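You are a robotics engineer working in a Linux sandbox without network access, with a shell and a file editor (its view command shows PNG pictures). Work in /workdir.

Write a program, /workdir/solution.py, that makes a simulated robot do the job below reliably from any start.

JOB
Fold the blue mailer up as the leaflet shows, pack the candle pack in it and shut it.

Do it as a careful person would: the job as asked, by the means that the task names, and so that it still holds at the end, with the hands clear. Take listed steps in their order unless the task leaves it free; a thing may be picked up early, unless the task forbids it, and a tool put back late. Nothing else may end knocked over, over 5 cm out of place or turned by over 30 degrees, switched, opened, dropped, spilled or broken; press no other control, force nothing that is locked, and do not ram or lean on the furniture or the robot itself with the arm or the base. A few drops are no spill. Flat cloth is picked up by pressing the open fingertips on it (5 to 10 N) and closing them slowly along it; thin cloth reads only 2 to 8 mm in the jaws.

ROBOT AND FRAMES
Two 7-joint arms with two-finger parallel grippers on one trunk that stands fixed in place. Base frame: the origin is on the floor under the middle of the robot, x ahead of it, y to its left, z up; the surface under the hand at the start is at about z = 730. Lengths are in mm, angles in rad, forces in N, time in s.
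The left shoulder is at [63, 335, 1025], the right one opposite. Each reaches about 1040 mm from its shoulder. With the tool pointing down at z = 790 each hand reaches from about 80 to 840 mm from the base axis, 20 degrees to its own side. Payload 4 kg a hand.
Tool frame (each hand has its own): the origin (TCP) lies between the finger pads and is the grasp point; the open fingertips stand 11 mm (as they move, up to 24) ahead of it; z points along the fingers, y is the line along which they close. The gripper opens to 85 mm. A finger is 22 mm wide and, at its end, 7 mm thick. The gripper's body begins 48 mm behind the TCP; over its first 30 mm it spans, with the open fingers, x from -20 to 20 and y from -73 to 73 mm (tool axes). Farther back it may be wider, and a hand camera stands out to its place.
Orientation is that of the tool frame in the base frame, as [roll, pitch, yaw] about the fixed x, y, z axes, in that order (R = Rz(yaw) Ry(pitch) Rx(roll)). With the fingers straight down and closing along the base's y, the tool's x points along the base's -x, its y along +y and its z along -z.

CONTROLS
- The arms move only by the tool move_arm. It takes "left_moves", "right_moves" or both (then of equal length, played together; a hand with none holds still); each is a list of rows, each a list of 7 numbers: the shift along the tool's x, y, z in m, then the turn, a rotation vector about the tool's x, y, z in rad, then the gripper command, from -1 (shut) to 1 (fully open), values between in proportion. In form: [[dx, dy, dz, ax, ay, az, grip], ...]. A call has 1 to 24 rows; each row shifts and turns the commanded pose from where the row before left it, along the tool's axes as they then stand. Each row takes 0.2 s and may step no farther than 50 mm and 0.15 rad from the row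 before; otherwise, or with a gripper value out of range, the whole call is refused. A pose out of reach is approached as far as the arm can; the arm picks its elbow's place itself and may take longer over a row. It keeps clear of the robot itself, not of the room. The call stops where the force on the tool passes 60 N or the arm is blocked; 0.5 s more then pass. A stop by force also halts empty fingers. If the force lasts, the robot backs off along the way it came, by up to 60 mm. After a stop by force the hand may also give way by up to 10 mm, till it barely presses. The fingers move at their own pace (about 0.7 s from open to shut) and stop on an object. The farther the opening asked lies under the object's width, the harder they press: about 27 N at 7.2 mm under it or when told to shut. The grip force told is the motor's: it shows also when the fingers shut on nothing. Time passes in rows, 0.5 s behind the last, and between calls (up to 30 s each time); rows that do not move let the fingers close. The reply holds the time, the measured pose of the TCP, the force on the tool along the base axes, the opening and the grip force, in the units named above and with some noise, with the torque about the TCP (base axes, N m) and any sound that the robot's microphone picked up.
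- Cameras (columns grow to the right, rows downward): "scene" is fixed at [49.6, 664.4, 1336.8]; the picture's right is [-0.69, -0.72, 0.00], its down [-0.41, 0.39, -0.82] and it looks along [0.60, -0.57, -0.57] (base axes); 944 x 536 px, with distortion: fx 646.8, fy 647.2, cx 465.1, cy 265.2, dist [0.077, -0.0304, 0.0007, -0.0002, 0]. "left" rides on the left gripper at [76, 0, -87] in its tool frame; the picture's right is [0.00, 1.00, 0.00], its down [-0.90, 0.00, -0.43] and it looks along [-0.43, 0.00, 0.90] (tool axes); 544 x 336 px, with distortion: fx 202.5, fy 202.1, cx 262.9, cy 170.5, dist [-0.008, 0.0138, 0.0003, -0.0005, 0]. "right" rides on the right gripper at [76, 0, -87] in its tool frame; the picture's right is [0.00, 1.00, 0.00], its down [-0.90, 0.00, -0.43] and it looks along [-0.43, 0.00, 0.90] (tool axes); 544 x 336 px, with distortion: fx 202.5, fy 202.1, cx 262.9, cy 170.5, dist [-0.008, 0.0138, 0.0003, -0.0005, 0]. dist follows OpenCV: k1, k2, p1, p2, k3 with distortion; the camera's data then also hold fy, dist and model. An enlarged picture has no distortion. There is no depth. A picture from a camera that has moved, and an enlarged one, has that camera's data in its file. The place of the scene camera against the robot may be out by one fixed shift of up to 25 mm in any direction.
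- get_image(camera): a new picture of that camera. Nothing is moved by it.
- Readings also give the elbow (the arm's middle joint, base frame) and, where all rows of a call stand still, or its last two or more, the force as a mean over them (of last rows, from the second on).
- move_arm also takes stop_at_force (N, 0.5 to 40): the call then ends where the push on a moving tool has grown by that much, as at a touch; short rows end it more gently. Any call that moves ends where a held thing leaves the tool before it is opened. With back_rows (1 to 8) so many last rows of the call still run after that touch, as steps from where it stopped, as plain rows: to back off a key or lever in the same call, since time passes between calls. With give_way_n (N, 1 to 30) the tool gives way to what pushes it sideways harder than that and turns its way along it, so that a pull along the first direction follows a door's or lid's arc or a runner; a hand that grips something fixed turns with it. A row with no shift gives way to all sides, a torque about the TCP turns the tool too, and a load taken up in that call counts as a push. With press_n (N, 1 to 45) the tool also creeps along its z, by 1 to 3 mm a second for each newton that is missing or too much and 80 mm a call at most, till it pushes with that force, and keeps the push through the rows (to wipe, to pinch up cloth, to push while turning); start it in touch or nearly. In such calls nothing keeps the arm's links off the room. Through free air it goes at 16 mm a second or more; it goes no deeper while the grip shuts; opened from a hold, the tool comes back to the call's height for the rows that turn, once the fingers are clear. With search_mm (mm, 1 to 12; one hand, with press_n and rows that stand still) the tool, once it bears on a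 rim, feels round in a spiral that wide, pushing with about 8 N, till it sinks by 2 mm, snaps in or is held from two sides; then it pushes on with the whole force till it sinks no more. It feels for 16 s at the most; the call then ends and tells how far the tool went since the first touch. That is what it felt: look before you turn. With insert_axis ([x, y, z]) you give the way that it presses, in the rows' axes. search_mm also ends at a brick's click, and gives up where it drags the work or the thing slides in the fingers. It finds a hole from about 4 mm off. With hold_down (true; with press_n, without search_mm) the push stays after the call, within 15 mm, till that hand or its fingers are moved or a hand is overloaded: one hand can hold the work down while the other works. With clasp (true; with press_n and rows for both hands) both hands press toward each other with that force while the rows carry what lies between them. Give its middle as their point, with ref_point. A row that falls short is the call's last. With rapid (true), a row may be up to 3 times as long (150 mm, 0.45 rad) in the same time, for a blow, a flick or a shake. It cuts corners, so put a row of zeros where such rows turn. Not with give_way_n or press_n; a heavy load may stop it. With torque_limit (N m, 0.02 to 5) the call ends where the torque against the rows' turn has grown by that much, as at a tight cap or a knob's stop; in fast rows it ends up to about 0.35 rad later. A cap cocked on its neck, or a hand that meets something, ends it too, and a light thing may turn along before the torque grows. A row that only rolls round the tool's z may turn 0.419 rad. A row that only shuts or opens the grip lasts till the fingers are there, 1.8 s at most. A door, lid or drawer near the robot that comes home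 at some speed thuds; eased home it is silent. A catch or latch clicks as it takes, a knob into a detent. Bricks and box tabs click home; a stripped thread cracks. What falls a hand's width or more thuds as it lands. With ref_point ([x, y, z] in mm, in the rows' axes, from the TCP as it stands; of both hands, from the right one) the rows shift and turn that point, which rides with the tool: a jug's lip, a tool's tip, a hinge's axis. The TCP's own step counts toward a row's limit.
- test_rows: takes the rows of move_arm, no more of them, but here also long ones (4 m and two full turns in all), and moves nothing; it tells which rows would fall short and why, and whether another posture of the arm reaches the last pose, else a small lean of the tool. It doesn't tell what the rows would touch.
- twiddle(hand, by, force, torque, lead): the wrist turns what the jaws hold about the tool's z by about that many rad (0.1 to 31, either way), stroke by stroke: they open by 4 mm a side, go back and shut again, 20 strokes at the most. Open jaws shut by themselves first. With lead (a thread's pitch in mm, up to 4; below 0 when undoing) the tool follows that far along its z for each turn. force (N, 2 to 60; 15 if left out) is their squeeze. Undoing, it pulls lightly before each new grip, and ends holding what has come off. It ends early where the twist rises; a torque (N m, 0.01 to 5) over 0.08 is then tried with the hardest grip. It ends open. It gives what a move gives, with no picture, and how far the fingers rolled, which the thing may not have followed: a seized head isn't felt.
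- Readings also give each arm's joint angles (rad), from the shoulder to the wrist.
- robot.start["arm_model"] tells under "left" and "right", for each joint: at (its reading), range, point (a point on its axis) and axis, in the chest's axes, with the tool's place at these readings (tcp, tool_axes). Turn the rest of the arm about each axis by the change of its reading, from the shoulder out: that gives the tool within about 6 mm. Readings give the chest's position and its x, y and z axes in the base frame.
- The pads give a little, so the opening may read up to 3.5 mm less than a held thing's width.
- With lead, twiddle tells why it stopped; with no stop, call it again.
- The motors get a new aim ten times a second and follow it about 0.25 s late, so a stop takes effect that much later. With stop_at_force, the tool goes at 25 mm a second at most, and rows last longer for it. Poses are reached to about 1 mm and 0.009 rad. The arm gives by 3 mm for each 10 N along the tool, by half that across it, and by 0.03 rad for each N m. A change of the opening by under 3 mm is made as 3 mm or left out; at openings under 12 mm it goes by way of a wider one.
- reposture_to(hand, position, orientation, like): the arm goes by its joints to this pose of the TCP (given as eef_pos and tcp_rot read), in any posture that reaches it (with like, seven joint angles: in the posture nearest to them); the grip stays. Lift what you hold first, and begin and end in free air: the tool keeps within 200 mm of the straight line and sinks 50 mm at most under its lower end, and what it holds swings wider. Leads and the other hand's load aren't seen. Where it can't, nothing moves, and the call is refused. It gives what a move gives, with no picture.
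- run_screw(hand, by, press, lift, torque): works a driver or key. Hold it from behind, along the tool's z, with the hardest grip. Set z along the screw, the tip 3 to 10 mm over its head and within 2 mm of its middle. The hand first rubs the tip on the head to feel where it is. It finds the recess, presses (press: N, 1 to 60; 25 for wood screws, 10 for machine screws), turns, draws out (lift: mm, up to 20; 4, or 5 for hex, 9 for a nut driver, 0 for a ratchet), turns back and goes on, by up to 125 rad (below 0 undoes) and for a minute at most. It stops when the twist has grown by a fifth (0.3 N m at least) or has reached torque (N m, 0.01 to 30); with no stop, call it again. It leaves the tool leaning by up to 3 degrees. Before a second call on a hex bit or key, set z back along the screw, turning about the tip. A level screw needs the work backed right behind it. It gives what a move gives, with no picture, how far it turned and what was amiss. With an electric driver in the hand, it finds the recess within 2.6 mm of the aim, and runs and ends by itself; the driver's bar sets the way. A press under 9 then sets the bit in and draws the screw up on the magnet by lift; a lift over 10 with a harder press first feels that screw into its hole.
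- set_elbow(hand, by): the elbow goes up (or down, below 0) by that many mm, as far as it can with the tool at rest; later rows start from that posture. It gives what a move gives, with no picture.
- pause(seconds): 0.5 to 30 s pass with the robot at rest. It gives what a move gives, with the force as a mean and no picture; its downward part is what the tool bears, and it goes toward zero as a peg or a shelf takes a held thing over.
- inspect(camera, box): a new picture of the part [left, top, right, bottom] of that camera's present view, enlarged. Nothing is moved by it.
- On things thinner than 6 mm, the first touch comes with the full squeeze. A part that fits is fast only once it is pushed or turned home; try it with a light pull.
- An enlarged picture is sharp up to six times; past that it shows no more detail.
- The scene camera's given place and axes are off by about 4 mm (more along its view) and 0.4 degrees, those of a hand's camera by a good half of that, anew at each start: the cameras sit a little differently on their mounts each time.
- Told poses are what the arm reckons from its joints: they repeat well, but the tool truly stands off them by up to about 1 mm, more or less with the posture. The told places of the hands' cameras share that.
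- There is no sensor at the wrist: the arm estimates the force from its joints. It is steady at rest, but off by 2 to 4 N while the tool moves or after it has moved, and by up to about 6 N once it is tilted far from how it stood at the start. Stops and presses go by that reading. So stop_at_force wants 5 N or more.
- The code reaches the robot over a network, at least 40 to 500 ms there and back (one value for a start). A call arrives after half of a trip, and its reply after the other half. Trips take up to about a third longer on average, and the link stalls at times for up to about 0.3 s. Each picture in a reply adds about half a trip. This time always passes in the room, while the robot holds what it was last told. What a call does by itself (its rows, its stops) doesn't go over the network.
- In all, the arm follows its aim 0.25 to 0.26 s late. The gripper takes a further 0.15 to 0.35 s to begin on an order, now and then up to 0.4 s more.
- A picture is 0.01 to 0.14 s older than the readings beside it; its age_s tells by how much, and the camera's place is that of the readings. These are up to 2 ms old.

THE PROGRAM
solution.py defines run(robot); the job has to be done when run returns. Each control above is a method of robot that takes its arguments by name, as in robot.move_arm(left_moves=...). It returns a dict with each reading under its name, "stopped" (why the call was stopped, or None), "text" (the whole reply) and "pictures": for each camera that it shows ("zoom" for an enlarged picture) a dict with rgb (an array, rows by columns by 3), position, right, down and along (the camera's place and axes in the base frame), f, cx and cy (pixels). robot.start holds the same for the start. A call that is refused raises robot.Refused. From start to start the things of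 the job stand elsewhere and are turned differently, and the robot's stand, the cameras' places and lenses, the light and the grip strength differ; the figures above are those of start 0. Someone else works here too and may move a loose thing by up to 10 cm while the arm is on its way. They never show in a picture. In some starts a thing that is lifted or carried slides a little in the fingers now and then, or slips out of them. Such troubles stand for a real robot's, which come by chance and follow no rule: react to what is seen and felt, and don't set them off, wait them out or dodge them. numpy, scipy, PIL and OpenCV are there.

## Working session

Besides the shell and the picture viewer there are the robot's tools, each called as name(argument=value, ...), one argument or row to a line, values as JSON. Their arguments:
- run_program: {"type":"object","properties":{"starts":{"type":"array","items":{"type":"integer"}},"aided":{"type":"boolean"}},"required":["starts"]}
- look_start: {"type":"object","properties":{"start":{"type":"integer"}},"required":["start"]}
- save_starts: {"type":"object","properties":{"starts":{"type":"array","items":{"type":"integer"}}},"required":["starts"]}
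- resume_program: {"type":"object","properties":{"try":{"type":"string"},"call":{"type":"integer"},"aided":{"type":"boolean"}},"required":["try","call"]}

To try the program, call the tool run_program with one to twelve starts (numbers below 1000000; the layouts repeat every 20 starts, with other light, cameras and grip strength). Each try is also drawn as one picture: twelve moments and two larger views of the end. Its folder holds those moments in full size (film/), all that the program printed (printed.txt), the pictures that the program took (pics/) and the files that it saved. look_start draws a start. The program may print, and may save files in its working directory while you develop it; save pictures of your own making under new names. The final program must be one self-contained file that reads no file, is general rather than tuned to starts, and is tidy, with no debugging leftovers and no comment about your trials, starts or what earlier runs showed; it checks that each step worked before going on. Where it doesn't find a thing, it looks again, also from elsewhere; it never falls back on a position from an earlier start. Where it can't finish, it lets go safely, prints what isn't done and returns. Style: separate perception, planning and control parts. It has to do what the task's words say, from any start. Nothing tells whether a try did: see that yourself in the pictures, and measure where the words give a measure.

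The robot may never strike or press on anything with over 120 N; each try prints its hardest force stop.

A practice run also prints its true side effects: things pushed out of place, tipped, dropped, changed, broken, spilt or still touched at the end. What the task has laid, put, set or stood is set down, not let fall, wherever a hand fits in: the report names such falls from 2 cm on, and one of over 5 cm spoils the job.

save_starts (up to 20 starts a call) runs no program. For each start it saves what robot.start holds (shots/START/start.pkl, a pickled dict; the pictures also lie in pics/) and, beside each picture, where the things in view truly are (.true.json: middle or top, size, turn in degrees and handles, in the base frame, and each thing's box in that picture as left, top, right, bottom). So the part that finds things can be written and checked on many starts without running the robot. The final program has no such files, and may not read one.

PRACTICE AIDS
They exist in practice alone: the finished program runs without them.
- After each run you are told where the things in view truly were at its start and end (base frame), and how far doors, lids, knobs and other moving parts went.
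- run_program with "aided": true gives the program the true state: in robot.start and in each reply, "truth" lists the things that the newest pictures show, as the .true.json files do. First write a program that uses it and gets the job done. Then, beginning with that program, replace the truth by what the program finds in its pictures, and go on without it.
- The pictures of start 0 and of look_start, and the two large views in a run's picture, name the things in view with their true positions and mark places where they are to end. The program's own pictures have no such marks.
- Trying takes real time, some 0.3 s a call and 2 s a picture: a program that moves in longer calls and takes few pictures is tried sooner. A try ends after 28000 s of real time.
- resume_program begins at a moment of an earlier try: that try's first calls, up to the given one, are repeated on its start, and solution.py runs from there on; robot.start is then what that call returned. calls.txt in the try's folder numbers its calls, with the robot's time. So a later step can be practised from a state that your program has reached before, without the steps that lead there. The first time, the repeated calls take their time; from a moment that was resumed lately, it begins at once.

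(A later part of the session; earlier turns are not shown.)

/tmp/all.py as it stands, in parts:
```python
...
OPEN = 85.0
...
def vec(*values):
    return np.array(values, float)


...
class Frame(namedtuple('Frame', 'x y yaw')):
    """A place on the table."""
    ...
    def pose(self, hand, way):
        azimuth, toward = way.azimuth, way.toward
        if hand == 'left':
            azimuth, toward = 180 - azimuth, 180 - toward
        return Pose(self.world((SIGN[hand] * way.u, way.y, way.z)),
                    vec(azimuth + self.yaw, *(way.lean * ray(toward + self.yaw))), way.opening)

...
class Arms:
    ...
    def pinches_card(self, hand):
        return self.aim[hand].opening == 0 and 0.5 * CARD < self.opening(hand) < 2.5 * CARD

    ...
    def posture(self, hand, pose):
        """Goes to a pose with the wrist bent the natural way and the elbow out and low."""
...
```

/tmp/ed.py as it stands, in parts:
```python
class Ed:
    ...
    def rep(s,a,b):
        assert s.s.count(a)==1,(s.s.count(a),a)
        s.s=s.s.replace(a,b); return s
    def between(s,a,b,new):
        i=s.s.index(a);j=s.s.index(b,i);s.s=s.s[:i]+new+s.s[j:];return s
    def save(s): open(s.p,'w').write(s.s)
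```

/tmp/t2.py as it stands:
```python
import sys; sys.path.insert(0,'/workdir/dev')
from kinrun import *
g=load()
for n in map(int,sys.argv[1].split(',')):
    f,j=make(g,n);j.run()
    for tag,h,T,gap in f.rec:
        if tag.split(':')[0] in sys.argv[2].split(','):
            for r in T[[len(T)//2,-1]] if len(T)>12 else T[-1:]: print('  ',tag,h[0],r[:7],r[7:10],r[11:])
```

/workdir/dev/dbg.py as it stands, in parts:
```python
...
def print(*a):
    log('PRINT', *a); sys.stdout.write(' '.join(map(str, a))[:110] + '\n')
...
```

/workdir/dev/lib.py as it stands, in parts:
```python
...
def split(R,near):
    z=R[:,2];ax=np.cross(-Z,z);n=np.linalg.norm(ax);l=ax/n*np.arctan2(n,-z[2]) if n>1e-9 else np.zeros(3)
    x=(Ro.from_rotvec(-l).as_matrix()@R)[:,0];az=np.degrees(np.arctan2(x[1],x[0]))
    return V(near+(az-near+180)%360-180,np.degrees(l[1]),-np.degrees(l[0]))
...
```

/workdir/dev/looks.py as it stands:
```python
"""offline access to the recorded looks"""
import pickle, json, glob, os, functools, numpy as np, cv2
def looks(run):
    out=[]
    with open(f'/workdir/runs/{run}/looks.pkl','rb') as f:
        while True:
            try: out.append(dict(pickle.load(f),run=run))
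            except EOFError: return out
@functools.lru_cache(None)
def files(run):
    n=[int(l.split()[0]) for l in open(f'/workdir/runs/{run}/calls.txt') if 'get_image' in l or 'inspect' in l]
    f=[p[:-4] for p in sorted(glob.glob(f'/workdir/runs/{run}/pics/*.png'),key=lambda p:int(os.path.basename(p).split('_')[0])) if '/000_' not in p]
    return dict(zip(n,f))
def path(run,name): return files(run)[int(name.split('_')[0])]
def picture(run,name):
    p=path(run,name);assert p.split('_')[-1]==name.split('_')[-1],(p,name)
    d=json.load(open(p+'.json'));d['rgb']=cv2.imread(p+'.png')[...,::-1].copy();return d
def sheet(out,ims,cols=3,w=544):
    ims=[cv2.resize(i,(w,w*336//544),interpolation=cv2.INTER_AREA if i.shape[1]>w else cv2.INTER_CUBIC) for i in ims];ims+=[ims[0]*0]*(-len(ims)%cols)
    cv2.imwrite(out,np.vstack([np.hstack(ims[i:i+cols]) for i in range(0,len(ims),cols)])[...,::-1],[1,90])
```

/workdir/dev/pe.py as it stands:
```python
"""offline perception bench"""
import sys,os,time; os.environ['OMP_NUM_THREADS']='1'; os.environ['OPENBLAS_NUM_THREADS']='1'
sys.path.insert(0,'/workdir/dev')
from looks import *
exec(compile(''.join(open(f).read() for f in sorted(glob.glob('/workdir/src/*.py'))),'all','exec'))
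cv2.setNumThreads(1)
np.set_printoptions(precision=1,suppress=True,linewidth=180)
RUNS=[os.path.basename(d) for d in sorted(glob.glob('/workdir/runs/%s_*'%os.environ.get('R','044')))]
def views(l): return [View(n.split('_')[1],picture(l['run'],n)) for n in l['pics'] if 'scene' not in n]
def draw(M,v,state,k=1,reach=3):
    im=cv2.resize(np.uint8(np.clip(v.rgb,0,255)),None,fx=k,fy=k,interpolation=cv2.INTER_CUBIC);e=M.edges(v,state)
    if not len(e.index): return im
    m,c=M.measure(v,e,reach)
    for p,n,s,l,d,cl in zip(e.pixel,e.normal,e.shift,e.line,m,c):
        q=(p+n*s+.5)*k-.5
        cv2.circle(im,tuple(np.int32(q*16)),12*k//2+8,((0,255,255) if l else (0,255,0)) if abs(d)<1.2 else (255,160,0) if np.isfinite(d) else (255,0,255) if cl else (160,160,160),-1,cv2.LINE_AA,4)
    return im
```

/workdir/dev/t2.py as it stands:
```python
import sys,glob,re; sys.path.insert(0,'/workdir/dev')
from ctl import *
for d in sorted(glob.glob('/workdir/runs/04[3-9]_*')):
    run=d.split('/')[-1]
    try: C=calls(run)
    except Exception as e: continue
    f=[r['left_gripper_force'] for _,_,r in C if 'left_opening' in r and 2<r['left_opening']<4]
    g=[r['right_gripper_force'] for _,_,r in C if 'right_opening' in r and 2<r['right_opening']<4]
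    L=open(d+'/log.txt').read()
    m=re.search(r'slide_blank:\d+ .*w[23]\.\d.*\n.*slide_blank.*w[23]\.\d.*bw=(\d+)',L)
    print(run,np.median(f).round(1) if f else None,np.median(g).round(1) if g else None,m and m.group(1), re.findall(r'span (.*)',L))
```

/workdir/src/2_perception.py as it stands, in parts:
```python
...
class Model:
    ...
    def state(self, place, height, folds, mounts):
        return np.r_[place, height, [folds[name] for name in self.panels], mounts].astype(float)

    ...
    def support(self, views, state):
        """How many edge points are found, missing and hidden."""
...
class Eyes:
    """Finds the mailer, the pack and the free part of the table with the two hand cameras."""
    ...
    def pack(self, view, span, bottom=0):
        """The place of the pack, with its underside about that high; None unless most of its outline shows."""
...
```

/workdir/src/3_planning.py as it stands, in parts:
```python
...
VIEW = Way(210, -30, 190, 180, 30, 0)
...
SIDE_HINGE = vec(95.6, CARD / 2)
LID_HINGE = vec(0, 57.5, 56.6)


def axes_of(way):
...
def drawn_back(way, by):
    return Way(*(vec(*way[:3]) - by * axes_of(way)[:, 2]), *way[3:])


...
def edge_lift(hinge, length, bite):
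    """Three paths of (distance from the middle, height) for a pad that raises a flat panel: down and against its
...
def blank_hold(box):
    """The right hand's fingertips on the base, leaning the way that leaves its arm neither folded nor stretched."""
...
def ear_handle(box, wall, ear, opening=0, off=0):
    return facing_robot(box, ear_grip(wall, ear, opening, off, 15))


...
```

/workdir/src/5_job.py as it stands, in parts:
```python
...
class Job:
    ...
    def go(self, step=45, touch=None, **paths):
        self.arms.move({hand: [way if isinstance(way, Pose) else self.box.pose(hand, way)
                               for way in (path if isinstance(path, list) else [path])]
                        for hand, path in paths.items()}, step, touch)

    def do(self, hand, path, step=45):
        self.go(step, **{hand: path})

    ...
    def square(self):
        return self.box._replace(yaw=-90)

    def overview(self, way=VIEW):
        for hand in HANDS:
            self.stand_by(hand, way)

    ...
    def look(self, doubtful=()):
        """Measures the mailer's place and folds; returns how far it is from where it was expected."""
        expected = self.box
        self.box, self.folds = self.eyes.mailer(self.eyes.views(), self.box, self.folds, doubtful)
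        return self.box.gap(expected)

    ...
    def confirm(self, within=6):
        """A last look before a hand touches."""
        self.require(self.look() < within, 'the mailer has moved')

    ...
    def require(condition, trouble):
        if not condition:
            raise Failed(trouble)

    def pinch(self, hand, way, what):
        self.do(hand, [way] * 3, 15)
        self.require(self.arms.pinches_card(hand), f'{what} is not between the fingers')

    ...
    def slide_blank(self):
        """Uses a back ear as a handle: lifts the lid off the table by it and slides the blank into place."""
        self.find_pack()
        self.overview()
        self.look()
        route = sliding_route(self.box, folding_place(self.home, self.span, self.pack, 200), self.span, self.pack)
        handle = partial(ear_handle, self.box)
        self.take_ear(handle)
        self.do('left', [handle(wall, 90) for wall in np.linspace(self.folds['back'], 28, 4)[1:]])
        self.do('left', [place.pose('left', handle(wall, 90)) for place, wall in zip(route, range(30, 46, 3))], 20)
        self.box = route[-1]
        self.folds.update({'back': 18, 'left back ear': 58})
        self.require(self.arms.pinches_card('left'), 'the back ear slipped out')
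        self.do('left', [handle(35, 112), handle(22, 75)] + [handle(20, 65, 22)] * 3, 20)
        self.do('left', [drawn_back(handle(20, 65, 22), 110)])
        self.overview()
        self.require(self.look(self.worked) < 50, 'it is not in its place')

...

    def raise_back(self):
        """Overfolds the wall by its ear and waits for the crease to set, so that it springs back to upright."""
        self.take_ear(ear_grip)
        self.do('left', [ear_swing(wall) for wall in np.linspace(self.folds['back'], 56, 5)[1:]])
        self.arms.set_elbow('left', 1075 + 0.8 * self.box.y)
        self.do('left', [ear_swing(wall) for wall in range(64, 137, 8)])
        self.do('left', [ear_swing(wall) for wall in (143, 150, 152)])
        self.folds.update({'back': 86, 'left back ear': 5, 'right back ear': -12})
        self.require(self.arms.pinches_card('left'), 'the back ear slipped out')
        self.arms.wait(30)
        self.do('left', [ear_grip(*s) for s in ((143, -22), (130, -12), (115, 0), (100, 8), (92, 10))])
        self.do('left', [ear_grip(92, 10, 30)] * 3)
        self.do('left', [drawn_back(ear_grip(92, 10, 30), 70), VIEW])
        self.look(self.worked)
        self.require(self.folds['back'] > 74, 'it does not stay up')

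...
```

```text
truly, parts that move: blue mailer left outer wall turns from 90 (shut) to 0 (open) degrees: -0 at the start, -0 to 89.9 on the way, 89.5 at the end; blue mailer left wall top turns from 90 (shut) to 0 (open) degrees: 0 at the start, 0 to 98.4 on the way, 86.9 at the end; blue mailer left front ear turns from 90 (shut) to 0 (open) degrees: -0 at the start, -34.3 to 169.1 on the way, 89.5 at the end; blue mailer left inner wall turns from 90 (shut) to 0 (open) degrees: 0 at the start, 0 to 108.9 on the way, 92.4 at the end; blue mailer left back ear turns from 90 (shut) to 0 (open) degrees: 0 at the start, -30.3 to 160.1 on the way, 89.5 at the end; blue mailer front wall turns from 90 (shut) to 0 (open) degrees: 0 at the start, 0 to 148.3 on the way, 89.3 at the end; blue mailer back wall turns from 90 (shut) to 0 (open) degrees: -0 at the start, -0 to 147.8 on the way, 91.1 at the end; blue mailer left lid wing turns from 90 (shut) to 0 (open) degrees: 0 at the start, -8.3 to 96.2 on the way, 88.8 at the end
Could not put the candle pack in: it is no longer under the hand
The mailer is folded, packed and shut.

start 10018: the program ran to its end; ended at 594 s after 307 calls; force stops 0; side effects: none; picture: runs/046_start10018/film.png
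truly, at the start (base frame, mm): blue mailer middle [355.0, 127.0, 731.0], turned -79.0 degrees; candle pack middle [512.0, -118.0, 748.0], turned -110.0 degrees; blue mailer inside top [359.0, 128.0, 733.0], turned -79.0 degrees; blue mailer left outer wall middle [330.0, 248.0, 731.0], turned to -0.0 degrees (shut 90.0, open 0.0); blue mailer left front ear middle [251.0, 225.0, 731.0], turned to -0.0 degrees (shut 90.0, open 0.0); blue mailer left wall top middle [324.0, 278.0, 731.0], turned to 0.0 degrees (shut 90.0, open 0.0); blue mailer front wall middle [273.0, 110.0, 731.0], turned to 0.0 degrees (shut 90.0, open 0.0); blue mailer left back ear middle [413.0, 258.0, 731.0], turned to 0.0 degrees (shut 90.0, open 0.0); blue mailer back wall middle [437.0, 144.0, 731.0], turned to -0.0 degrees (shut 90.0, open 0.0); blue mailer left inner wall middle [318.0, 308.0, 731.0], turned to 0.0 degrees (shut 90.0, open 0.0); cooker leg middle [455.0, -265.0, 798.0], turned -90.0 degrees; cooker leg middle [410.0, -265.0, 798.0], turned -90.0 degrees; cooker leg middle [500.0, -265.0, 798.0], turned -90.0 degrees; cooker leg middle [545.0, -265.0, 798.0], turned -90.0 degrees; blue mailer right inner wall middle [392.0, -54.0, 731.0], turned to 0.0 degrees (shut 90.0, open 0.0); blue mailer left lid wing middle [498.0, 263.0, 731.0], turned to 0.0 degrees (shut 90.0, open 0.0)
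truly, at the end (base frame, mm): cooker leg middle [500.0, -265.0, 798.0], turned -90.0 degrees; cooker leg middle [545.0, -265.0, 798.0], turned -90.0 degrees; cooker leg middle [455.0, -265.0, 798.0], turned -90.0 degrees; cooker leg middle [410.0, -265.0, 798.0], turned -90.0 degrees; blue mailer left wall top middle [540.0, 127.0, 786.0], turned to 93.1 degrees (shut 90.0, open 0.0); blue mailer right wall top middle [537.0, -58.0, 787.0], turned to 85.0 degrees (shut 90.0, open 0.0); blue mailer left outer wall middle [540.0, 131.0, 759.0], turned to 89.5 degrees (shut 90.0, open 0.0); blue mailer right outer wall middle [537.0, -61.0, 759.0], turned to 89.5 degrees (shut 90.0, open 0.0); blue mailer left lid wing middle [540.0, 119.0, 764.0], turned to 88.8 degrees (shut 90.0, open 0.0); blue mailer right lid wing middle [538.0, -50.0, 764.0], turned to 88.8 degrees (shut 90.0, open 0.0); blue mailer left inner wall middle [540.0, 123.0, 759.0], turned to 86.1 degrees (shut 90.0, open 0.0); blue mailer right inner wall middle [537.0, -54.0, 760.0], turned to 94.3 degrees (shut 90.0, open 0.0); blue mailer lid middle [539.0, 35.0, 784.0], turned to 91.1 degrees (shut 90.0, open 0.0); link bar middle [462.0, 463.0, 748.0], turned -90.0 degrees; blue mailer front wall middle [482.0, 35.0, 759.0], turned to 89.1 degrees (shut 90.0, open 0.0); blue mailer tuck flap middle [485.0, 35.0, 758.0], turned to 88.4 degrees (shut 90.0, open 0.0)
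truly, parts that move: blue mailer left outer wall turns from 90 (shut) to 0 (open) degrees: -0 at the start, -0 to 90.2 on the way, 89.5 at the end; blue mailer left front ear turns from 90 (shut) to 0 (open) degrees: -0 at the start, -45.3 to 169 on the way, 89.5 at the end; blue mailer left wall top turns from 90 (shut) to 0 (open) degrees: 0 at the start, 0 to 98.6 on the way, 93.1 at the end; blue mailer front wall turns from 90 (shut) to 0 (open) degrees: 0 at the start, 0 to 150.9 on the way, 89.1 at the end; blue mailer left back ear turns from 90 (shut) to 0 (open) degrees: 0 at the start, -30.8 to 159.9 on the way, 89.5 at the end; blue mailer back wall turns from 90 (shut) to 0 (open) degrees: -0 at the start, -0.1 to 148.5 on the way, 91.3 at the end; blue mailer left inner wall turns from 90 (shut) to 0 (open) degrees: 0 at the start, 0 to 109.1 on the way, 86.1 at the end; blue mailer right inner wall turns from 90 (shut) to 0 (open) degrees: 0 at the start, -0.1 to 109.8 on the way, 94.3 at the end
The mailer is folded, packed and shut.

start 11019: the program ran to its end; ended at 164 s after 102 calls; force stops 0; side effects: none; picture: runs/046_start11019/film.png
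truly, at the start (base frame, mm): blue mailer middle [505.0, 204.0, 731.0], turned 8.0 degrees; candle pack middle [581.0, -12.0, 748.0], turned 10.0 degrees; blue mailer inside top [505.0, 208.0, 733.0], turned 8.0 degrees; blue mailer right lid wing middle [585.0, 385.0, 731.0], turned to 0.0 degrees (shut 90.0, open 0.0); blue mailer lid middle [482.0, 369.0, 731.0], turned to -0.0 degrees (shut 90.0, open 0.0); blue mailer right back ear middle [610.0, 302.0, 731.0], turned to 0.0 degrees (shut 90.0, open 0.0); link bar middle [562.0, 513.0, 748.0], turned -90.0 degrees; blue mailer tuck flap middle [471.0, 447.0, 731.0], turned to -0.0 degrees (shut 90.0, open 0.0); blue mailer back wall middle [493.0, 287.0, 731.0], turned to -0.0 degrees (shut 90.0, open 0.0); link bar middle [562.0, 553.0, 748.0], turned -90.0 degrees; blue mailer right outer wall middle [628.0, 221.0, 731.0], turned to -0.0 degrees (shut 90.0, open 0.0); slat clip middle [592.0, 603.0, 781.0], turned -90.0 degrees; slat clip middle [532.0, 603.0, 781.0], turned -90.0 degrees; blue mailer right wall top middle [658.0, 226.0, 731.0], turned to 0.0 degrees (shut 90.0, open 0.0); blue mailer left lid wing middle [378.0, 355.0, 731.0], turned to 0.0 degrees (shut 90.0, open 0.0); blue mailer right inner wall middle [688.0, 230.0, 731.0], turned to 0.0 degrees (shut 90.0, open 0.0)
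truly, at the end (base frame, mm): blue mailer middle [426.0, 218.0, 732.0], turned -105.0 degrees; candle pack middle [595.0, -14.0, 748.0], turned 9.0 degrees; blue mailer inside top [429.0, 216.0, 733.0], turned -105.0 degrees; blue mailer right inner wall middle [378.0, 39.0, 732.0], turned to 0.1 degrees (shut 90.0, open 0.0); blue mailer right wall top middle [386.0, 68.0, 732.0], turned to 0.2 degrees (shut 90.0, open 0.0); blue mailer left front ear middle [376.0, 352.0, 732.0], turned to 0.2 degrees (shut 90.0, open 0.0); blue mailer left inner wall middle [473.0, 396.0, 732.0], turned to -0.1 degrees (shut 90.0, open 0.0); blue mailer left wall top middle [465.0, 367.0, 732.0], turned to -0.1 degrees (shut 90.0, open 0.0); blue mailer right outer wall middle [394.0, 98.0, 732.0], turned to 0.0 degrees (shut 90.0, open 0.0); blue mailer left outer wall middle [457.0, 337.0, 732.0], turned to 0.1 degrees (shut 90.0, open 0.0); blue mailer right back ear middle [475.0, 83.0, 732.0], turned to 1.0 degrees (shut 90.0, open 0.0); slat clip middle [472.0, 603.0, 781.0], turned -90.0 degrees; blue mailer right front ear middle [316.0, 125.0, 732.0], turned to 0.6 degrees (shut 90.0, open 0.0); link bar middle [562.0, 513.0, 748.0], turned -90.0 degrees; blue mailer left back ear middle [533.0, 299.0, 752.0], turned to 55.1 degrees (shut 90.0, open 0.0); slat clip middle [532.0, 603.0, 781.0], turned -90.0 degrees
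truly, parts that move: blue mailer right lid wing turns from 90 (shut) to 0 (open) degrees: 0 at the start, 0 to 1.1 on the way, 1.1 at the end; blue mailer lid turns from 90 (shut) to 0 (open) degrees: -0 at the start, -0.6 to 0.3 on the way, 0.2 at the end; blue mailer right back ear turns from 90 (shut) to 0 (open) degrees: 0 at the start, 0 to 1 on the way, 1 at the end; blue mailer tuck flap turns from 90 (shut) to 0 (open) degrees: -0 at the start, -0 to 1.4 on the way, 1.3 at the end; blue mailer back wall turns from 90 (shut) to 0 (open) degrees: -0 at the start, -0.3 to 11.2 on the way, -0.2 at the end; blue mailer right outer wall turns from 90 (shut) to 0 (open) degrees: -0 at the start, -0 to 0.4 on the way, 0 at the end; blue mailer right wall top turns from 90 (shut) to 0 (open) degrees: 0 at the start, 0 to 0.2 on the way, 0.2 at the end; blue mailer left lid wing turns from 90 (shut) to 0 (open) degrees: 0 at the start, 0 to 0 on the way, 0 at the end
Could not slide the blank into reach: it is not in its place
Could not raise the back wall: it found no way there; nothing moved
Could not raise the back wall: it found no way there; nothing moved
Could not raise the back wall: it found no way there; nothing moved
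Could not raise the back wall: it found no way there; nothing moved
Not done: raise the back wall; raise the front wall; turn in the right ears; turn in the left ears; roll in th

start 12000: the program ran to its end; ended at 591 s after 301 calls; force stops 0; side effects: none; picture: runs/046_start12000/film.png
truly, at the start (base frame, mm): blue mailer middle [413.0, 125.0, 731.0], turned -102.0 degrees; candle pack middle [626.0, -89.0, 748.0], turned 69.0 degrees; blue mailer inside top [417.0, 124.0, 733.0], turned -102.0 degrees; cooker leg middle [510.0, -215.0, 798.0], turned -90.0 degrees; cooker leg middle [555.0, -215.0, 798.0], turned -90.0 degrees; cooker leg middle [600.0, -215.0, 798.0], turned -90.0 degrees; cooker leg middle [645.0, -215.0, 798.0], turned -90.0 degrees; wick knob middle [427.0, -255.0, 739.0], turned 90.0 degrees; blue mailer right lid wing middle [554.0, -14.0, 731.0], turned to 0.0 degrees (shut 90.0, open 0.0); filler cap middle [427.0, -320.0, 741.0], turned 90.0 degrees; blue mailer right back ear middle [468.0, -8.0, 731.0], turned to 0.0 degrees (shut 90.0, open 0.0); blue mailer right inner wall middle [373.0, -56.0, 731.0], turned to 0.0 degrees (shut 90.0, open 0.0); blue mailer right wall top middle [380.0, -26.0, 731.0], turned to 0.0 degrees (shut 90.0, open 0.0); cooker top middle [587.0, -367.0, 744.0], turned -90.0 degrees; blue mailer left wall top middle [446.0, 275.0, 731.0], turned to 0.0 degrees (shut 90.0, open 0.0); blue mailer left outer wall middle [439.0, 245.0, 731.0], turned to -0.0 degrees (shut 90.0, open 0.0)
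truly, at the end (base frame, mm): cooker leg middle [510.0, -215.0, 798.0], turned -90.0 degrees; cooker leg middle [555.0, -215.0, 798.0], turned -90.0 degrees; cooker leg middle [600.0, -215.0, 798.0], turned -90.0 degrees; cooker leg middle [645.0, -215.0, 798.0], turned -90.0 degrees; blue mailer right wall top middle [556.0, -56.0, 787.0], turned to 86.7 degrees (shut 90.0, open 0.0); blue mailer left wall top middle [564.0, 129.0, 787.0], turned to 88.6 degrees (shut 90.0, open 0.0); blue mailer left outer wall middle [564.0, 133.0, 759.0], turned to 89.5 degrees (shut 90.0, open 0.0); blue mailer right outer wall middle [555.0, -59.0, 759.0], turned to 89.5 degrees (shut 90.0, open 0.0); blue mailer left lid wing middle [564.0, 122.0, 764.0], turned to 88.8 degrees (shut 90.0, open 0.0); blue mailer right lid wing middle [556.0, -48.0, 764.0], turned to 88.8 degrees (shut 90.0, open 0.0); blue mailer right inner wall middle [556.0, -52.0, 760.0], turned to 92.5 degrees (shut 90.0, open 0.0); blue mailer left inner wall middle [564.0, 126.0, 760.0], turned to 90.7 degrees (shut 90.0, open 0.0); wick knob middle [427.0, -255.0, 739.0], turned 90.0 degrees; filler cap middle [427.0, -320.0, 741.0], turned 90.0 degrees; blue mailer lid middle [560.0, 37.0, 784.0], turned to 91.3 degrees (shut 90.0, open 0.0); cooker top middle [587.0, -367.0, 744.0], turned -90.0 degrees
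truly, parts that move: blue mailer right lid wing turns from 90 (shut) to 0 (open) degrees: 0 at the start, -0.2 to 94.4 on the way, 88.8 at the end; blue mailer right back ear turns from 90 (shut) to 0 (open) degrees: 0 at the start, -13.5 to 160.6 on the way, 89.5 at the end; blue mailer right inner wall turns from 90 (shut) to 0 (open) degrees: 0 at the start, 0 to 109.9 on the way, 92.5 at the end; blue mailer right wall top turns from 90 (shut) to 0 (open) degrees: 0 at the start, 0 to 99.1 on the way, 86.7 at the end; blue mailer left wall top turns from 90 (shut) to 0 (open) degrees: 0 at the start, 0 to 98.3 on the way, 88.6 at the end; blue mailer left outer wall turns from 90 (shut) to 0 (open) degrees: -0 at the start, -0 to 90.2 on the way, 89.5 at the end; blue mailer left inner wall turns from 90 (shut) to 0 (open) degrees: 0 at the start, 0 to 110 on the way, 90.7 at the end; blue mailer left front ear turns from 90 (shut) to 0 (open) degrees: -0 at the start, -48.6 to 167.4 on the way, 89.5 at the end
The mailer is folded, packed and shut.
```

```bash
cd /workdir; python3 dev/t2.py | grep 046; for s in 1001 11019; do grep -v " set_ " runs/046_start$s/log.txt | cut -c1-200 | sed -n '12,36p'; echo; done; grep -B8 -A12 PRINT runs/046_start9009/log.txt | head -24 | cut -c1-170
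```

```text
046_start1001 15.1 None None ['[196.9 648.9]']
046_start10018 27.3 27.2 None ['[197.9 649.9]']
046_start11019 15.1 None None ['[298.6 750.6]']
046_start12000 16.5 16.6 None ['[301.5 753.5]']
046_start2002 20.4 20.4 None ['[247.6 707.6]']
046_start3003 25.4 25.3 None ['[246.2 706.2]']
046_start4004 39.1 39.0 None ['[298.5 762.5]']
046_start5005 39.1 39.1 None ['[248.9 704.9]']
046_start6006 23.3 23.2 None ['[248. 704.]']
046_start7007 31.2 31.1 None ['[350.6 798.6]']
046_start8008 37.1 37.2 None ['[247.1 699.1]']
046_start9009 23.4 23.3 None ['[296.2 760.2]']
[20] slide_blank:1048  t=33 R(204,-58,189) F(0,-0,3) q[-50,57,-105,129,49,50,12,1260] 
   look slide_blank:1049 [354.2  77.3 -82.3] moved [-1.3  1.4  0.1] q0.95 0.3s 
[24] take_ear:1074 repo t=41 L(112,80,152) F(2,-2,3) q[-32,56,-92,111,57,77,-84,1264] 
[26] take_ear:1075  t=46 L(113,80,62) F(1,-2,1) w85.0 q[-26,84,-100,117,81,93,-100,1073] R(30,26,50) F(0,-0,0) q[55,47,-26,114,84,55,-107,1316] 
   look take_ear:1076 [353.4  77.1 -82.3] moved [ 0.1 -0.8  0. ] q0.86 0.2s 
[29] take_ear:1077  t=47 R(30,26,8) F(6,-3,26) q[57,53,-23,114,90,55,-115,1283] 
   look take_ear:1078 [353.7  77.  -82.4] moved [ 0.1  0.3 -0.1] q0.88 0.2s 
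[32] take_ear:1079  t=49 L(102,81,2) F(5,-0,4) w85.0 q[-24,90,-93,118,89,91,-101,1030] 
[33] take_ear:1080  t=53 L(108,80,4) F(-0,-0,1) w85.0 q[-26,91,-94,119,89,91,-101,1026] 
[34] take_ear:1081  t=56 L(55,80,40) F(2,-1,1) w85.0 q[-17,87,-97,113,85,92,-103,1057] 
[35] take_ear:1082  t=57 L(53,80,23) F(1,-0,1) w85.0 q[-16,91,-96,97,75,96,-90,1022] 
[36] take_ear:1083  t=59 L(92,80,23) F(-2,-1,0) w3.0 q[-21,90,-97,100,74,98,-89,1029] 
[37] take_ear:1084  t=62 R(203,-57,190) F(2,-0,1) q[-51,53,-102,129,45,46,17,1283] 
[38] slide_blank:1053  t=64 L(93,68,32) F(-0,-1,2) w3.3 q[-17,82,-94,128,92,94,-120,1092] 
[39] slide_blank:1054  t=66 L(111,161,34) F(-0,-1,-0) w3.0 q[-23,82,-87,133,114,93,-111,1088] 
[40] slide_blank:1058  t=69 L(103,72,28) F(-0,-0,0) w21.8 q[-44,92,-97,107,82,75,-55,1014] 
[41] slide_blank:1059  t=70 L(147,66,129) F(1,-0,0) w21.8 q[-49,83,-107,104,69,82,-50,1078] 
[42] slide_blank:1060 repo t=75 L(210,-30,190) F(-1,1,-0) w21.8 q[-67,78,-111,109,51,83,42,1122] 
[43] slide_blank:1060  t=76 R(209,-29,189) F(0,-0,1) q[-39,57,-93,114,47,51,21,1260] 
   look slide_blank:1061 [391.6 130.1 -97.9] moved [-14.3 -48.4  -7.9] q0.91 5.9s back=6 lbe=56 
PRINT Could not slide the blank into reach: it is not in its place
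[47] let_go:938  t=85 L(204,-59,241) F(-0,-1,-1) w38.1 q[-74,73,-118,111,43,86,41,1154] 
[48] let_go:938  t=87 R(211,-1,239) F(0,0,0) w15.9 q[-35,63,-113,116,55,67,1,1218] 
[50] find_mailer:953  t=89 L(204,-59,240) F(0,-1,-1) w38.1 q[-74,73,-118,111,42,86,41,1153] 
[51] find_mailer:953  t=89 R(212,-1,240) F(1,0,1) w15.9 q[-31,70,-119,116,61,75,-5,1174] 

[19] slide_blank:1048  t=36 R(-59,-205,190) F(0,-0,3) q[-22,65,-93,98,58,60,15,1208] 
   look slide_blank:1049 [505.8 203.7   8. ] moved [-0.7  1.2 -0.2] q0.96 0.3s 
[23] take_ear:1074 repo t=42 L(112,80,152) F(-1,-0,-1) q[-42,54,-98,121,58,78,5,1275] 
[25] take_ear:1075  t=46 L(113,80,62) F(-1,-2,-0) w84.7 q[-34,83,-101,128,80,95,-13,1082] R(32,24,51) F(1,-1,1) q[8,85,-82,80,91,46,27,1072] 
   look take_ear:1076 [505.5 203.7   8.1] moved [-0.2  0.   0. ] q0.90 0.2s 
[28] take_ear:1077  t=48 R(34,25,8) F(-1,-3,16) q[8,88,-80,80,96,42,25,1046] 
   look take_ear:1078 [506.5 204.8   8.1] moved [ 1.1  0.9 -0. ] q0.90 0.2s 
[31] take_ear:1079  t=50 L(102,80,1) F(5,-0,4) w85.0 q[-35,90,-93,128,90,93,-11,1030] 
[32] take_ear:1080  t=53 L(108,80,4) F(1,-1,0) w84.7 q[-35,89,-93,129,90,93,-13,1035] 
[33] take_ear:1081  t=56 L(54,81,40) F(2,0,0) w85.0 q[-36,86,-97,119,86,95,-2,1059] 
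[34] take_ear:1082  t=57 L(53,80,22) F(3,-3,1) w85.0 q[-48,96,-101,120,88,88,10,986] 
[35] take_ear:1083  t=59 L(91,81,23) F(-4,-1,1) w3.3 q[-49,95,-103,127,85,88,4,997] 
[36] take_ear:1084  t=61 R(-57,-205,190) F(-0,-2,-1) q[-21,69,-97,98,63,64,12,1183] 
[37] slide_blank:1053  t=63 L(92,68,32) F(0,-0,-0) w2.9 q[-22,79,-89,116,78,97,-12,1113] 
[38] slide_blank:1054  t=67 L(-11,84,34) F(1,1,1) w3.3 q[-42,83,-89,136,116,85,88,1079] 
[39] slide_blank:1058  t=70 L(102,72,28) F(-0,0,0) w22.0 q[-52,93,-98,101,77,79,144,1008] 
[40] slide_blank:1059  t=71 L(147,66,129) F(-0,1,-1) w22.0 q[-56,84,-106,96,66,88,148,1072] 
[41] slide_blank:1060 repo t=77 L(207,-48,190) F(-0,1,0) w22.0 q[-74,80,-111,101,50,92,55,1104] 
[43] slide_blank:1060  t=79 R(213,-10,190) F(1,-0,3) q[-23,65,-99,110,64,59,1,1206] 
   look slide_blank:1061 [ 413.7  220.4 -106.4] moved [-15.4 -27.7 -11.4] q0.93 5.7s back=0 lbe=55 
PRINT Could not slide the blank into reach: it is not in its place
[47] let_go:938  t=87 L(193,-88,239) F(1,1,-0) w38.1 q[-79,74,-113,99,43,95,58,1146] 
[48] let_go:938  t=89 R(210,31,240) F(-0,2,-1) w16.1 q[-19,65,-108,108,63,68,-5,1211] 
[50] find_mailer:953  t=90 L(193,-88,239) F(1,1,-0) w38.1 q[-79,74,-113,99,43,95,58,1146] 
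[51] find_mailer:953  t=92 R(210,31,240) F(1,1,-0) w16.1 q[-17,69,-112,108,67,73,-8,1182] 

[219] release_front:1006  t=433 L(211,-30,190) F(0,-1,1) q[-69,79,-109,97,51,91,56,1112] 
[220] put_pack:1220  t=434 L(209,-38,190) F(0,1,1) q[-70,78,-109,99,51,89,54,1114] 
[221] find_pack:969 repo t=437 R(351,161,190) F(-1,-0,-1) q[-32,62,-76,74,34,69,59,1227] 
[222] find_pack:969 set_ t=438 R(351,161,190) F(-1,0,-1) q[-33,70,-90,74,48,75,51,1174] 
   pack find_pack:970 [616.  -76.4  86. ] clear None
[224] bring_pack:1240  t=440 R(251,158,150) F(-0,-0,-2) w80.4 q[-9,59,-72,81,65,67,19,1245] 
[225] bring_pack:1243  t=441 R(251,158,65) F(-1,1,-0) w80.4 q[-0,70,-67,65,62,79,28,1172] 
   pack bring_pack:1244 None UNCLEAR None
PRINT Could not put the candle pack in: it is no longer under the hand
[227] let_go:938  t=443 L(209,-37,240) F(1,-0,0) w16.0 q[-69,74,-113,94,46,93,53,1144] 
[228] let_go:938  t=446 R(250,157,125) F(0,-1,-2) w85.0 q[0,66,-68,62,58,83,30,1204] 
[229] let_go:939 set_ t=447 R(251,158,125) F(-0,-0,0) w85.0 q[-1,71,-79,62,68,90,27,1170] 
[230] let_go:938  t=449 R(251,158,239) F(-1,-0,-0) w85.0 q[-20,71,-98,69,57,79,33,1167] 
[231] let_go:938  t=452 R(210,-23,240) F(-1,1,-0) w85.0 q[-25,63,-100,103,56,63,6,1224] 
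[232] let_go:939 set_ t=453 R(210,-22,239) F(-1,0,1) w85.0 q[-23,69,-107,103,63,71,1,1182] 
[233] find_mailer:953  t=454 L(208,-38,240) F(1,1,0) w16.0 q[-69,74,-113,95,46,93,53,1144] 
[234] find_mailer:953  t=455 R(210,-22,240) F(-0,-1,-0) w85.0 q[-23,69,-108,103,63,72,5,1179] 
   look find_mailer:955 [467.8 180.6 -92.1] moved [-0.9  0.5 -0.1] q0.94 0.3s 
[237] put_pack:1220  t=458 L(209,-38,189) F(0,1,2) w16.0 q[-70,79,-109,99,51,90,53,1111] 
[238] find_pack:969  t=460 R(352,162,190) F(-1,0,-0) w85.0 q[-30,81,-107,75,66,86,41,1094] 
[239] find_pack:969 set_ t=461 R(351,162,191) F(-1,-0,-1) w85.0 q[-32,70,-89,75,48,73,50,1172] 
--
[305] enter_flap:1344  t=580 L(209,-31,190) F(0,1,0) q[-41,60,-89,87,53,83,-135,1241] 
[306] shut_lid:1292  t=582 R(55,-22,56) F(-0,-3,10) q[-11,80,-83,81,64,61,116,1102] 
```

```bash
cd /workdir/dev && cat p7.py; python3 - <<'E'
import sys; sys.path.insert(0,'/workdir/dev')
from looks import *
for i,l in enumerate(looks('046_start9009')):
    if l['kind']=='pack': print(i,l['at'],l['pics'])
E
```

```text
from pe import *
E=Eyes(None);ims=[]
for a in sys.argv[1:]:
    run,i=a.split(',');l=looks(run)[int(i)];v=views(l)[-1];E.mounts=l.get('mounts',np.zeros(12));got=E.pack(v,l.get('span',(260,750)),l['bottom']) or Frame(*l['pack']['centre'][:2],l['pack']['yaw'])
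    s=E.candles.state(got,l['bottom']+36,dict.fromkeys(E.candles.panels,-90)|{'base':0},E.mounts)
    ims+=[draw(E.candles,v,s,2),np.uint8(np.dstack([v.kind['yellow']*127+127]*3))]
sheet('/tmp/a.jpg',ims,4,420)
2 find_pack:970 ['017_right']
12 find_pack:970 ['087_right']
26 find_pack:970 ['185_right']
30 find_pack:970 ['223_right']
31 bring_pack:1244 ['226_right']
33 find_pack:970 ['240_right']
34 bring_pack:1244 ['243_right']
36 put_pack:1227 ['249_right']
38 put_pack:1235 ['256_right']
```

```bash
cd /workdir/dev && cat > p7.py <<'E'
from pe import *
E=Eyes(None);ims=[]
for a in sys.argv[1:]:
    run,i,*at=a.split(',');l=looks(run)[int(i)];v=views(l)[-1];E.mounts=l.get('mounts',np.zeros(12));seen=E.pack(v,l.get('span',(260,750)),l['bottom']);got=seen or (Frame(*map(float,at)) if at else Frame(*l['pack']['centre'][:2],l['pack']['yaw']))
    s=E.candles.state(got,l['bottom']+36,dict.fromkeys(E.candles.panels,-90)|{'base':0},E.mounts);print(a,seen,E.candles.support([v],s))
    ims+=[draw(E.candles,v,s,2),np.uint8(np.dstack([v.kind['yellow']*127+127]*3))]
sheet('/tmp/a.jpg',ims,2,700)
E
python3 p7.py 046_start9009,31,616.5,-75.5,86 046_start9009,34,616.5,-75.5,86
```

```text
046_start9009,31,616.5,-75.5,86 None [  1. 145.  12.]
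046_start9009,34,616.5,-75.5,86 Frame(x=np.float64(596.9177450266315), y=np.float64(-5.8488944216647765), yaw=np.float64(86.96497041928258)) [109.  10.  39.]
```

View /tmp/a.jpg

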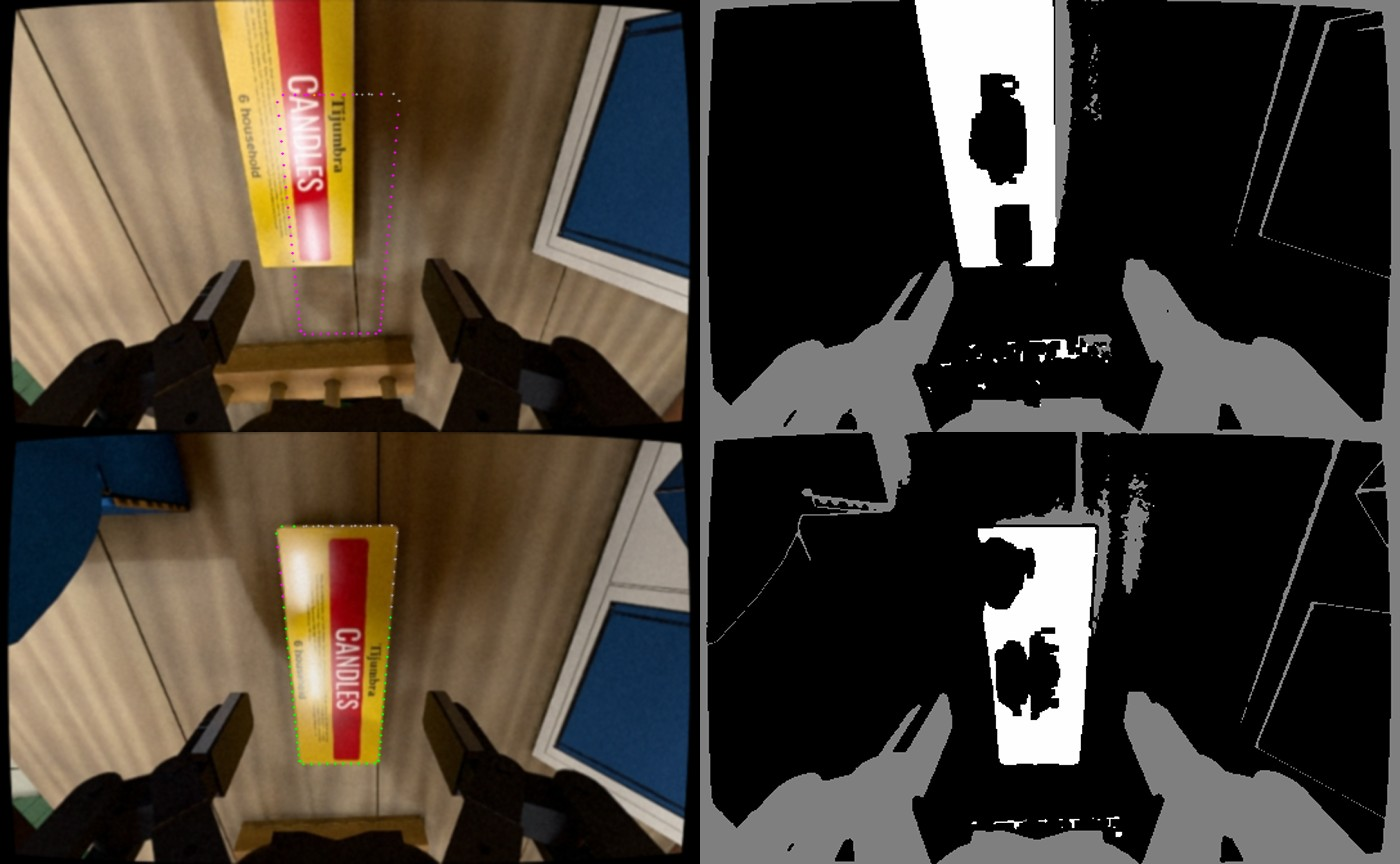

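```bash
cd /workdir/dev && python3 - <<'E'
from ed import Ed
e=Ed('src/5_job.py')
e.between('''        handle = partial(ear_handle, self.box)
        self.take_ear(handle)''','''    def raise_back(self):''','''        handle, hold = partial(ear_handle, self.box), blank_hold(self.box)
        if self.folds['left back ear'] < 30:
            self.stand_ear_up(hold)
        else:
            self.take_ear(handle)
            self.do('right', [hold._replace(z=50), hold._replace(z=15), hold], 30)
        self.do('left', [handle(wall, HANDLE_EAR) for wall in np.linspace(self.folds['back'], 28, 4)])
        self.do('right', [drawn_back(hold, 40), self.square().pose('right', VIEW)])
        self.do('left', [place.pose('left', handle(30 + 3 * k, HANDLE_EAR)) for k, place in enumerate(route)], 20)
        self.box = route[-1]
        self.folds.update({'back': 18, 'left back ear': 58})
        self.require(self.arms.pinches_card('left'), 'the back ear slipped out')
        self.do('left', [handle(35, 105), handle(22, 75)] + [handle(20, 65, 22)] * 3, 20)
        self.do('left', [drawn_back(handle(20, 65, 22), 110)])
        self.overview()
        self.require(self.look(self.worked) < 50, 'it is not in its place')
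        self.require(self.folds['back'] > 8, 'the back wall is not creased')

    def stand_ear_up(self, hold):
        """Holds the blank down with the right hand, lifts the left back ear by its edge and pinches it."""
        pad = partial(ear_pad, self.box)
        press, crack, stand = edge_lift(92.4, 53.1, 4.5 + 0.7 * self.tries)
        self.arms.posture('left', self.box.pose('left', pad(155, 150)))
        self.go(left=pad(155, 60), right=hold._replace(z=50))
        self.confirm()
        self.do('right', hold, 15)
        self.confirm(15)
        self.do('left', [pad(*p) for p in press], 20)
        self.do('left', [pad(*p) for p in crack], 8)
        self.do('left', [pad(*p) for p in stand], 8)
        self.do('left', ear_handle(self.box, 0, 90, OPEN, 40), 15)
        self.pinch('left', ear_handle(self.box, 0, 90), 'the back ear')

    def take_ear(self, grip):
        """Pinches the left back ear where it stands."""
        wall, ear = self.folds['back'], self.folds['left back ear']
        self.arms.posture('left', self.box.pose('left', drawn_back(grip(wall, ear, 28), 130)))
        self.do('left', drawn_back(grip(wall, ear, 28), 65))
        self.confirm()
        self.do('left', grip(wall, ear, 28), 25)
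        self.pinch('left', grip(wall, ear), 'the back ear')

''').save()
Ed('src/3_planning.py').rep("LID_HINGE = vec(0, 57.5, 56.6)\n","LID_HINGE = vec(0, 57.5, 56.6)\nHANDLE_EAR = 118  # well off a right angle, where a weak pinch would let the ear twist instead of turning the wall\n").save()
E
cat ed.py; sed -n '/def slide_blank/,/def stand_ear_up/p' ../src/5_job.py; sed -n '/def take_ear/,/def raise_back/p' ../src/5_job.py | tail -4; cat scan.py
```

```text
class Ed:
    def __init__(s,p): s.p='/workdir/'+p; s.s=open(s.p).read()
    def rep(s,a,b):
        assert s.s.count(a)==1,(s.s.count(a),a)
        s.s=s.s.replace(a,b); return s
    def between(s,a,b,new):
        i=s.s.index(a);j=s.s.index(b,i);s.s=s.s[:i]+new+s.s[j:];return s
    def save(s): open(s.p,'w').write(s.s)
    def slide_blank(self):
        """Uses a back ear as a handle: lifts the lid off the table by it and slides the blank into place."""
        self.find_pack()
        self.overview()
        self.look()
        route = sliding_route(self.box, folding_place(self.home, self.span, self.pack, 200), self.span, self.pack)
        handle, hold = partial(ear_handle, self.box), blank_hold(self.box)
        if self.folds['left back ear'] < 30:
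            self.stand_ear_up(hold)
        else:
            self.take_ear(handle)
            self.do('right', [hold._replace(z=50), hold._replace(z=15), hold], 30)
        self.do('left', [handle(wall, HANDLE_EAR) for wall in np.linspace(self.folds['back'], 28, 4)])
        self.do('right', [drawn_back(hold, 40), self.square().pose('right', VIEW)])
        self.do('left', [place.pose('left', handle(30 + 3 * k, HANDLE_EAR)) for k, place in enumerate(route)], 20)
        self.box = route[-1]
        self.folds.update({'back': 18, 'left back ear': 58})
        self.require(self.arms.pinches_card('left'), 'the back ear slipped out')
        self.do('left', [handle(35, 105), handle(22, 75)] + [handle(20, 65, 22)] * 3, 20)
        self.do('left', [drawn_back(handle(20, 65, 22), 110)])
        self.overview()
        self.require(self.look(self.worked) < 50, 'it is not in its place')
        self.require(self.folds['back'] > 8, 'the back wall is not creased')

    def stand_ear_up(self, hold):
        self.do('left', grip(wall, ear, 28), 25)
        self.pinch('left', grip(wall, ear), 'the back ear')

    def raise_back(self):
import sys; sys.path.insert(0,'/workdir/dev')
from kinrun import *
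import collections, multiprocessing as mp, io, contextlib
def one(n):
    g={};exec(compile(open('/tmp/all.py').read(),'/tmp/all.py','exec'),g)
    f,j=make(g,n)
    with contextlib.redirect_stdout(io.StringIO()): j.run()
    return n,faults(f),f.t,f.post
if __name__=='__main__':
    load(); N=list(map(int,sys.argv[1:])) or range(20)
    with mp.Pool(2) as p: R=p.map(one,N)
    A=collections.defaultdict(list)
    for n,F,t,_ in R:
        for k,v in F.items(): A[k].append(f'{n}:{v:.0f}')
    for k,v in sorted(A.items(),key=lambda t:int(t[0][0].split(':')[1])): print(*k,' '.join(v))
    print('t',R[0][2]);Q=np.vstack([r[3] for r in R]);print('postures',len(Q)/len(R),np.median(Q,0),Q.min(0),Q.max(0))
```

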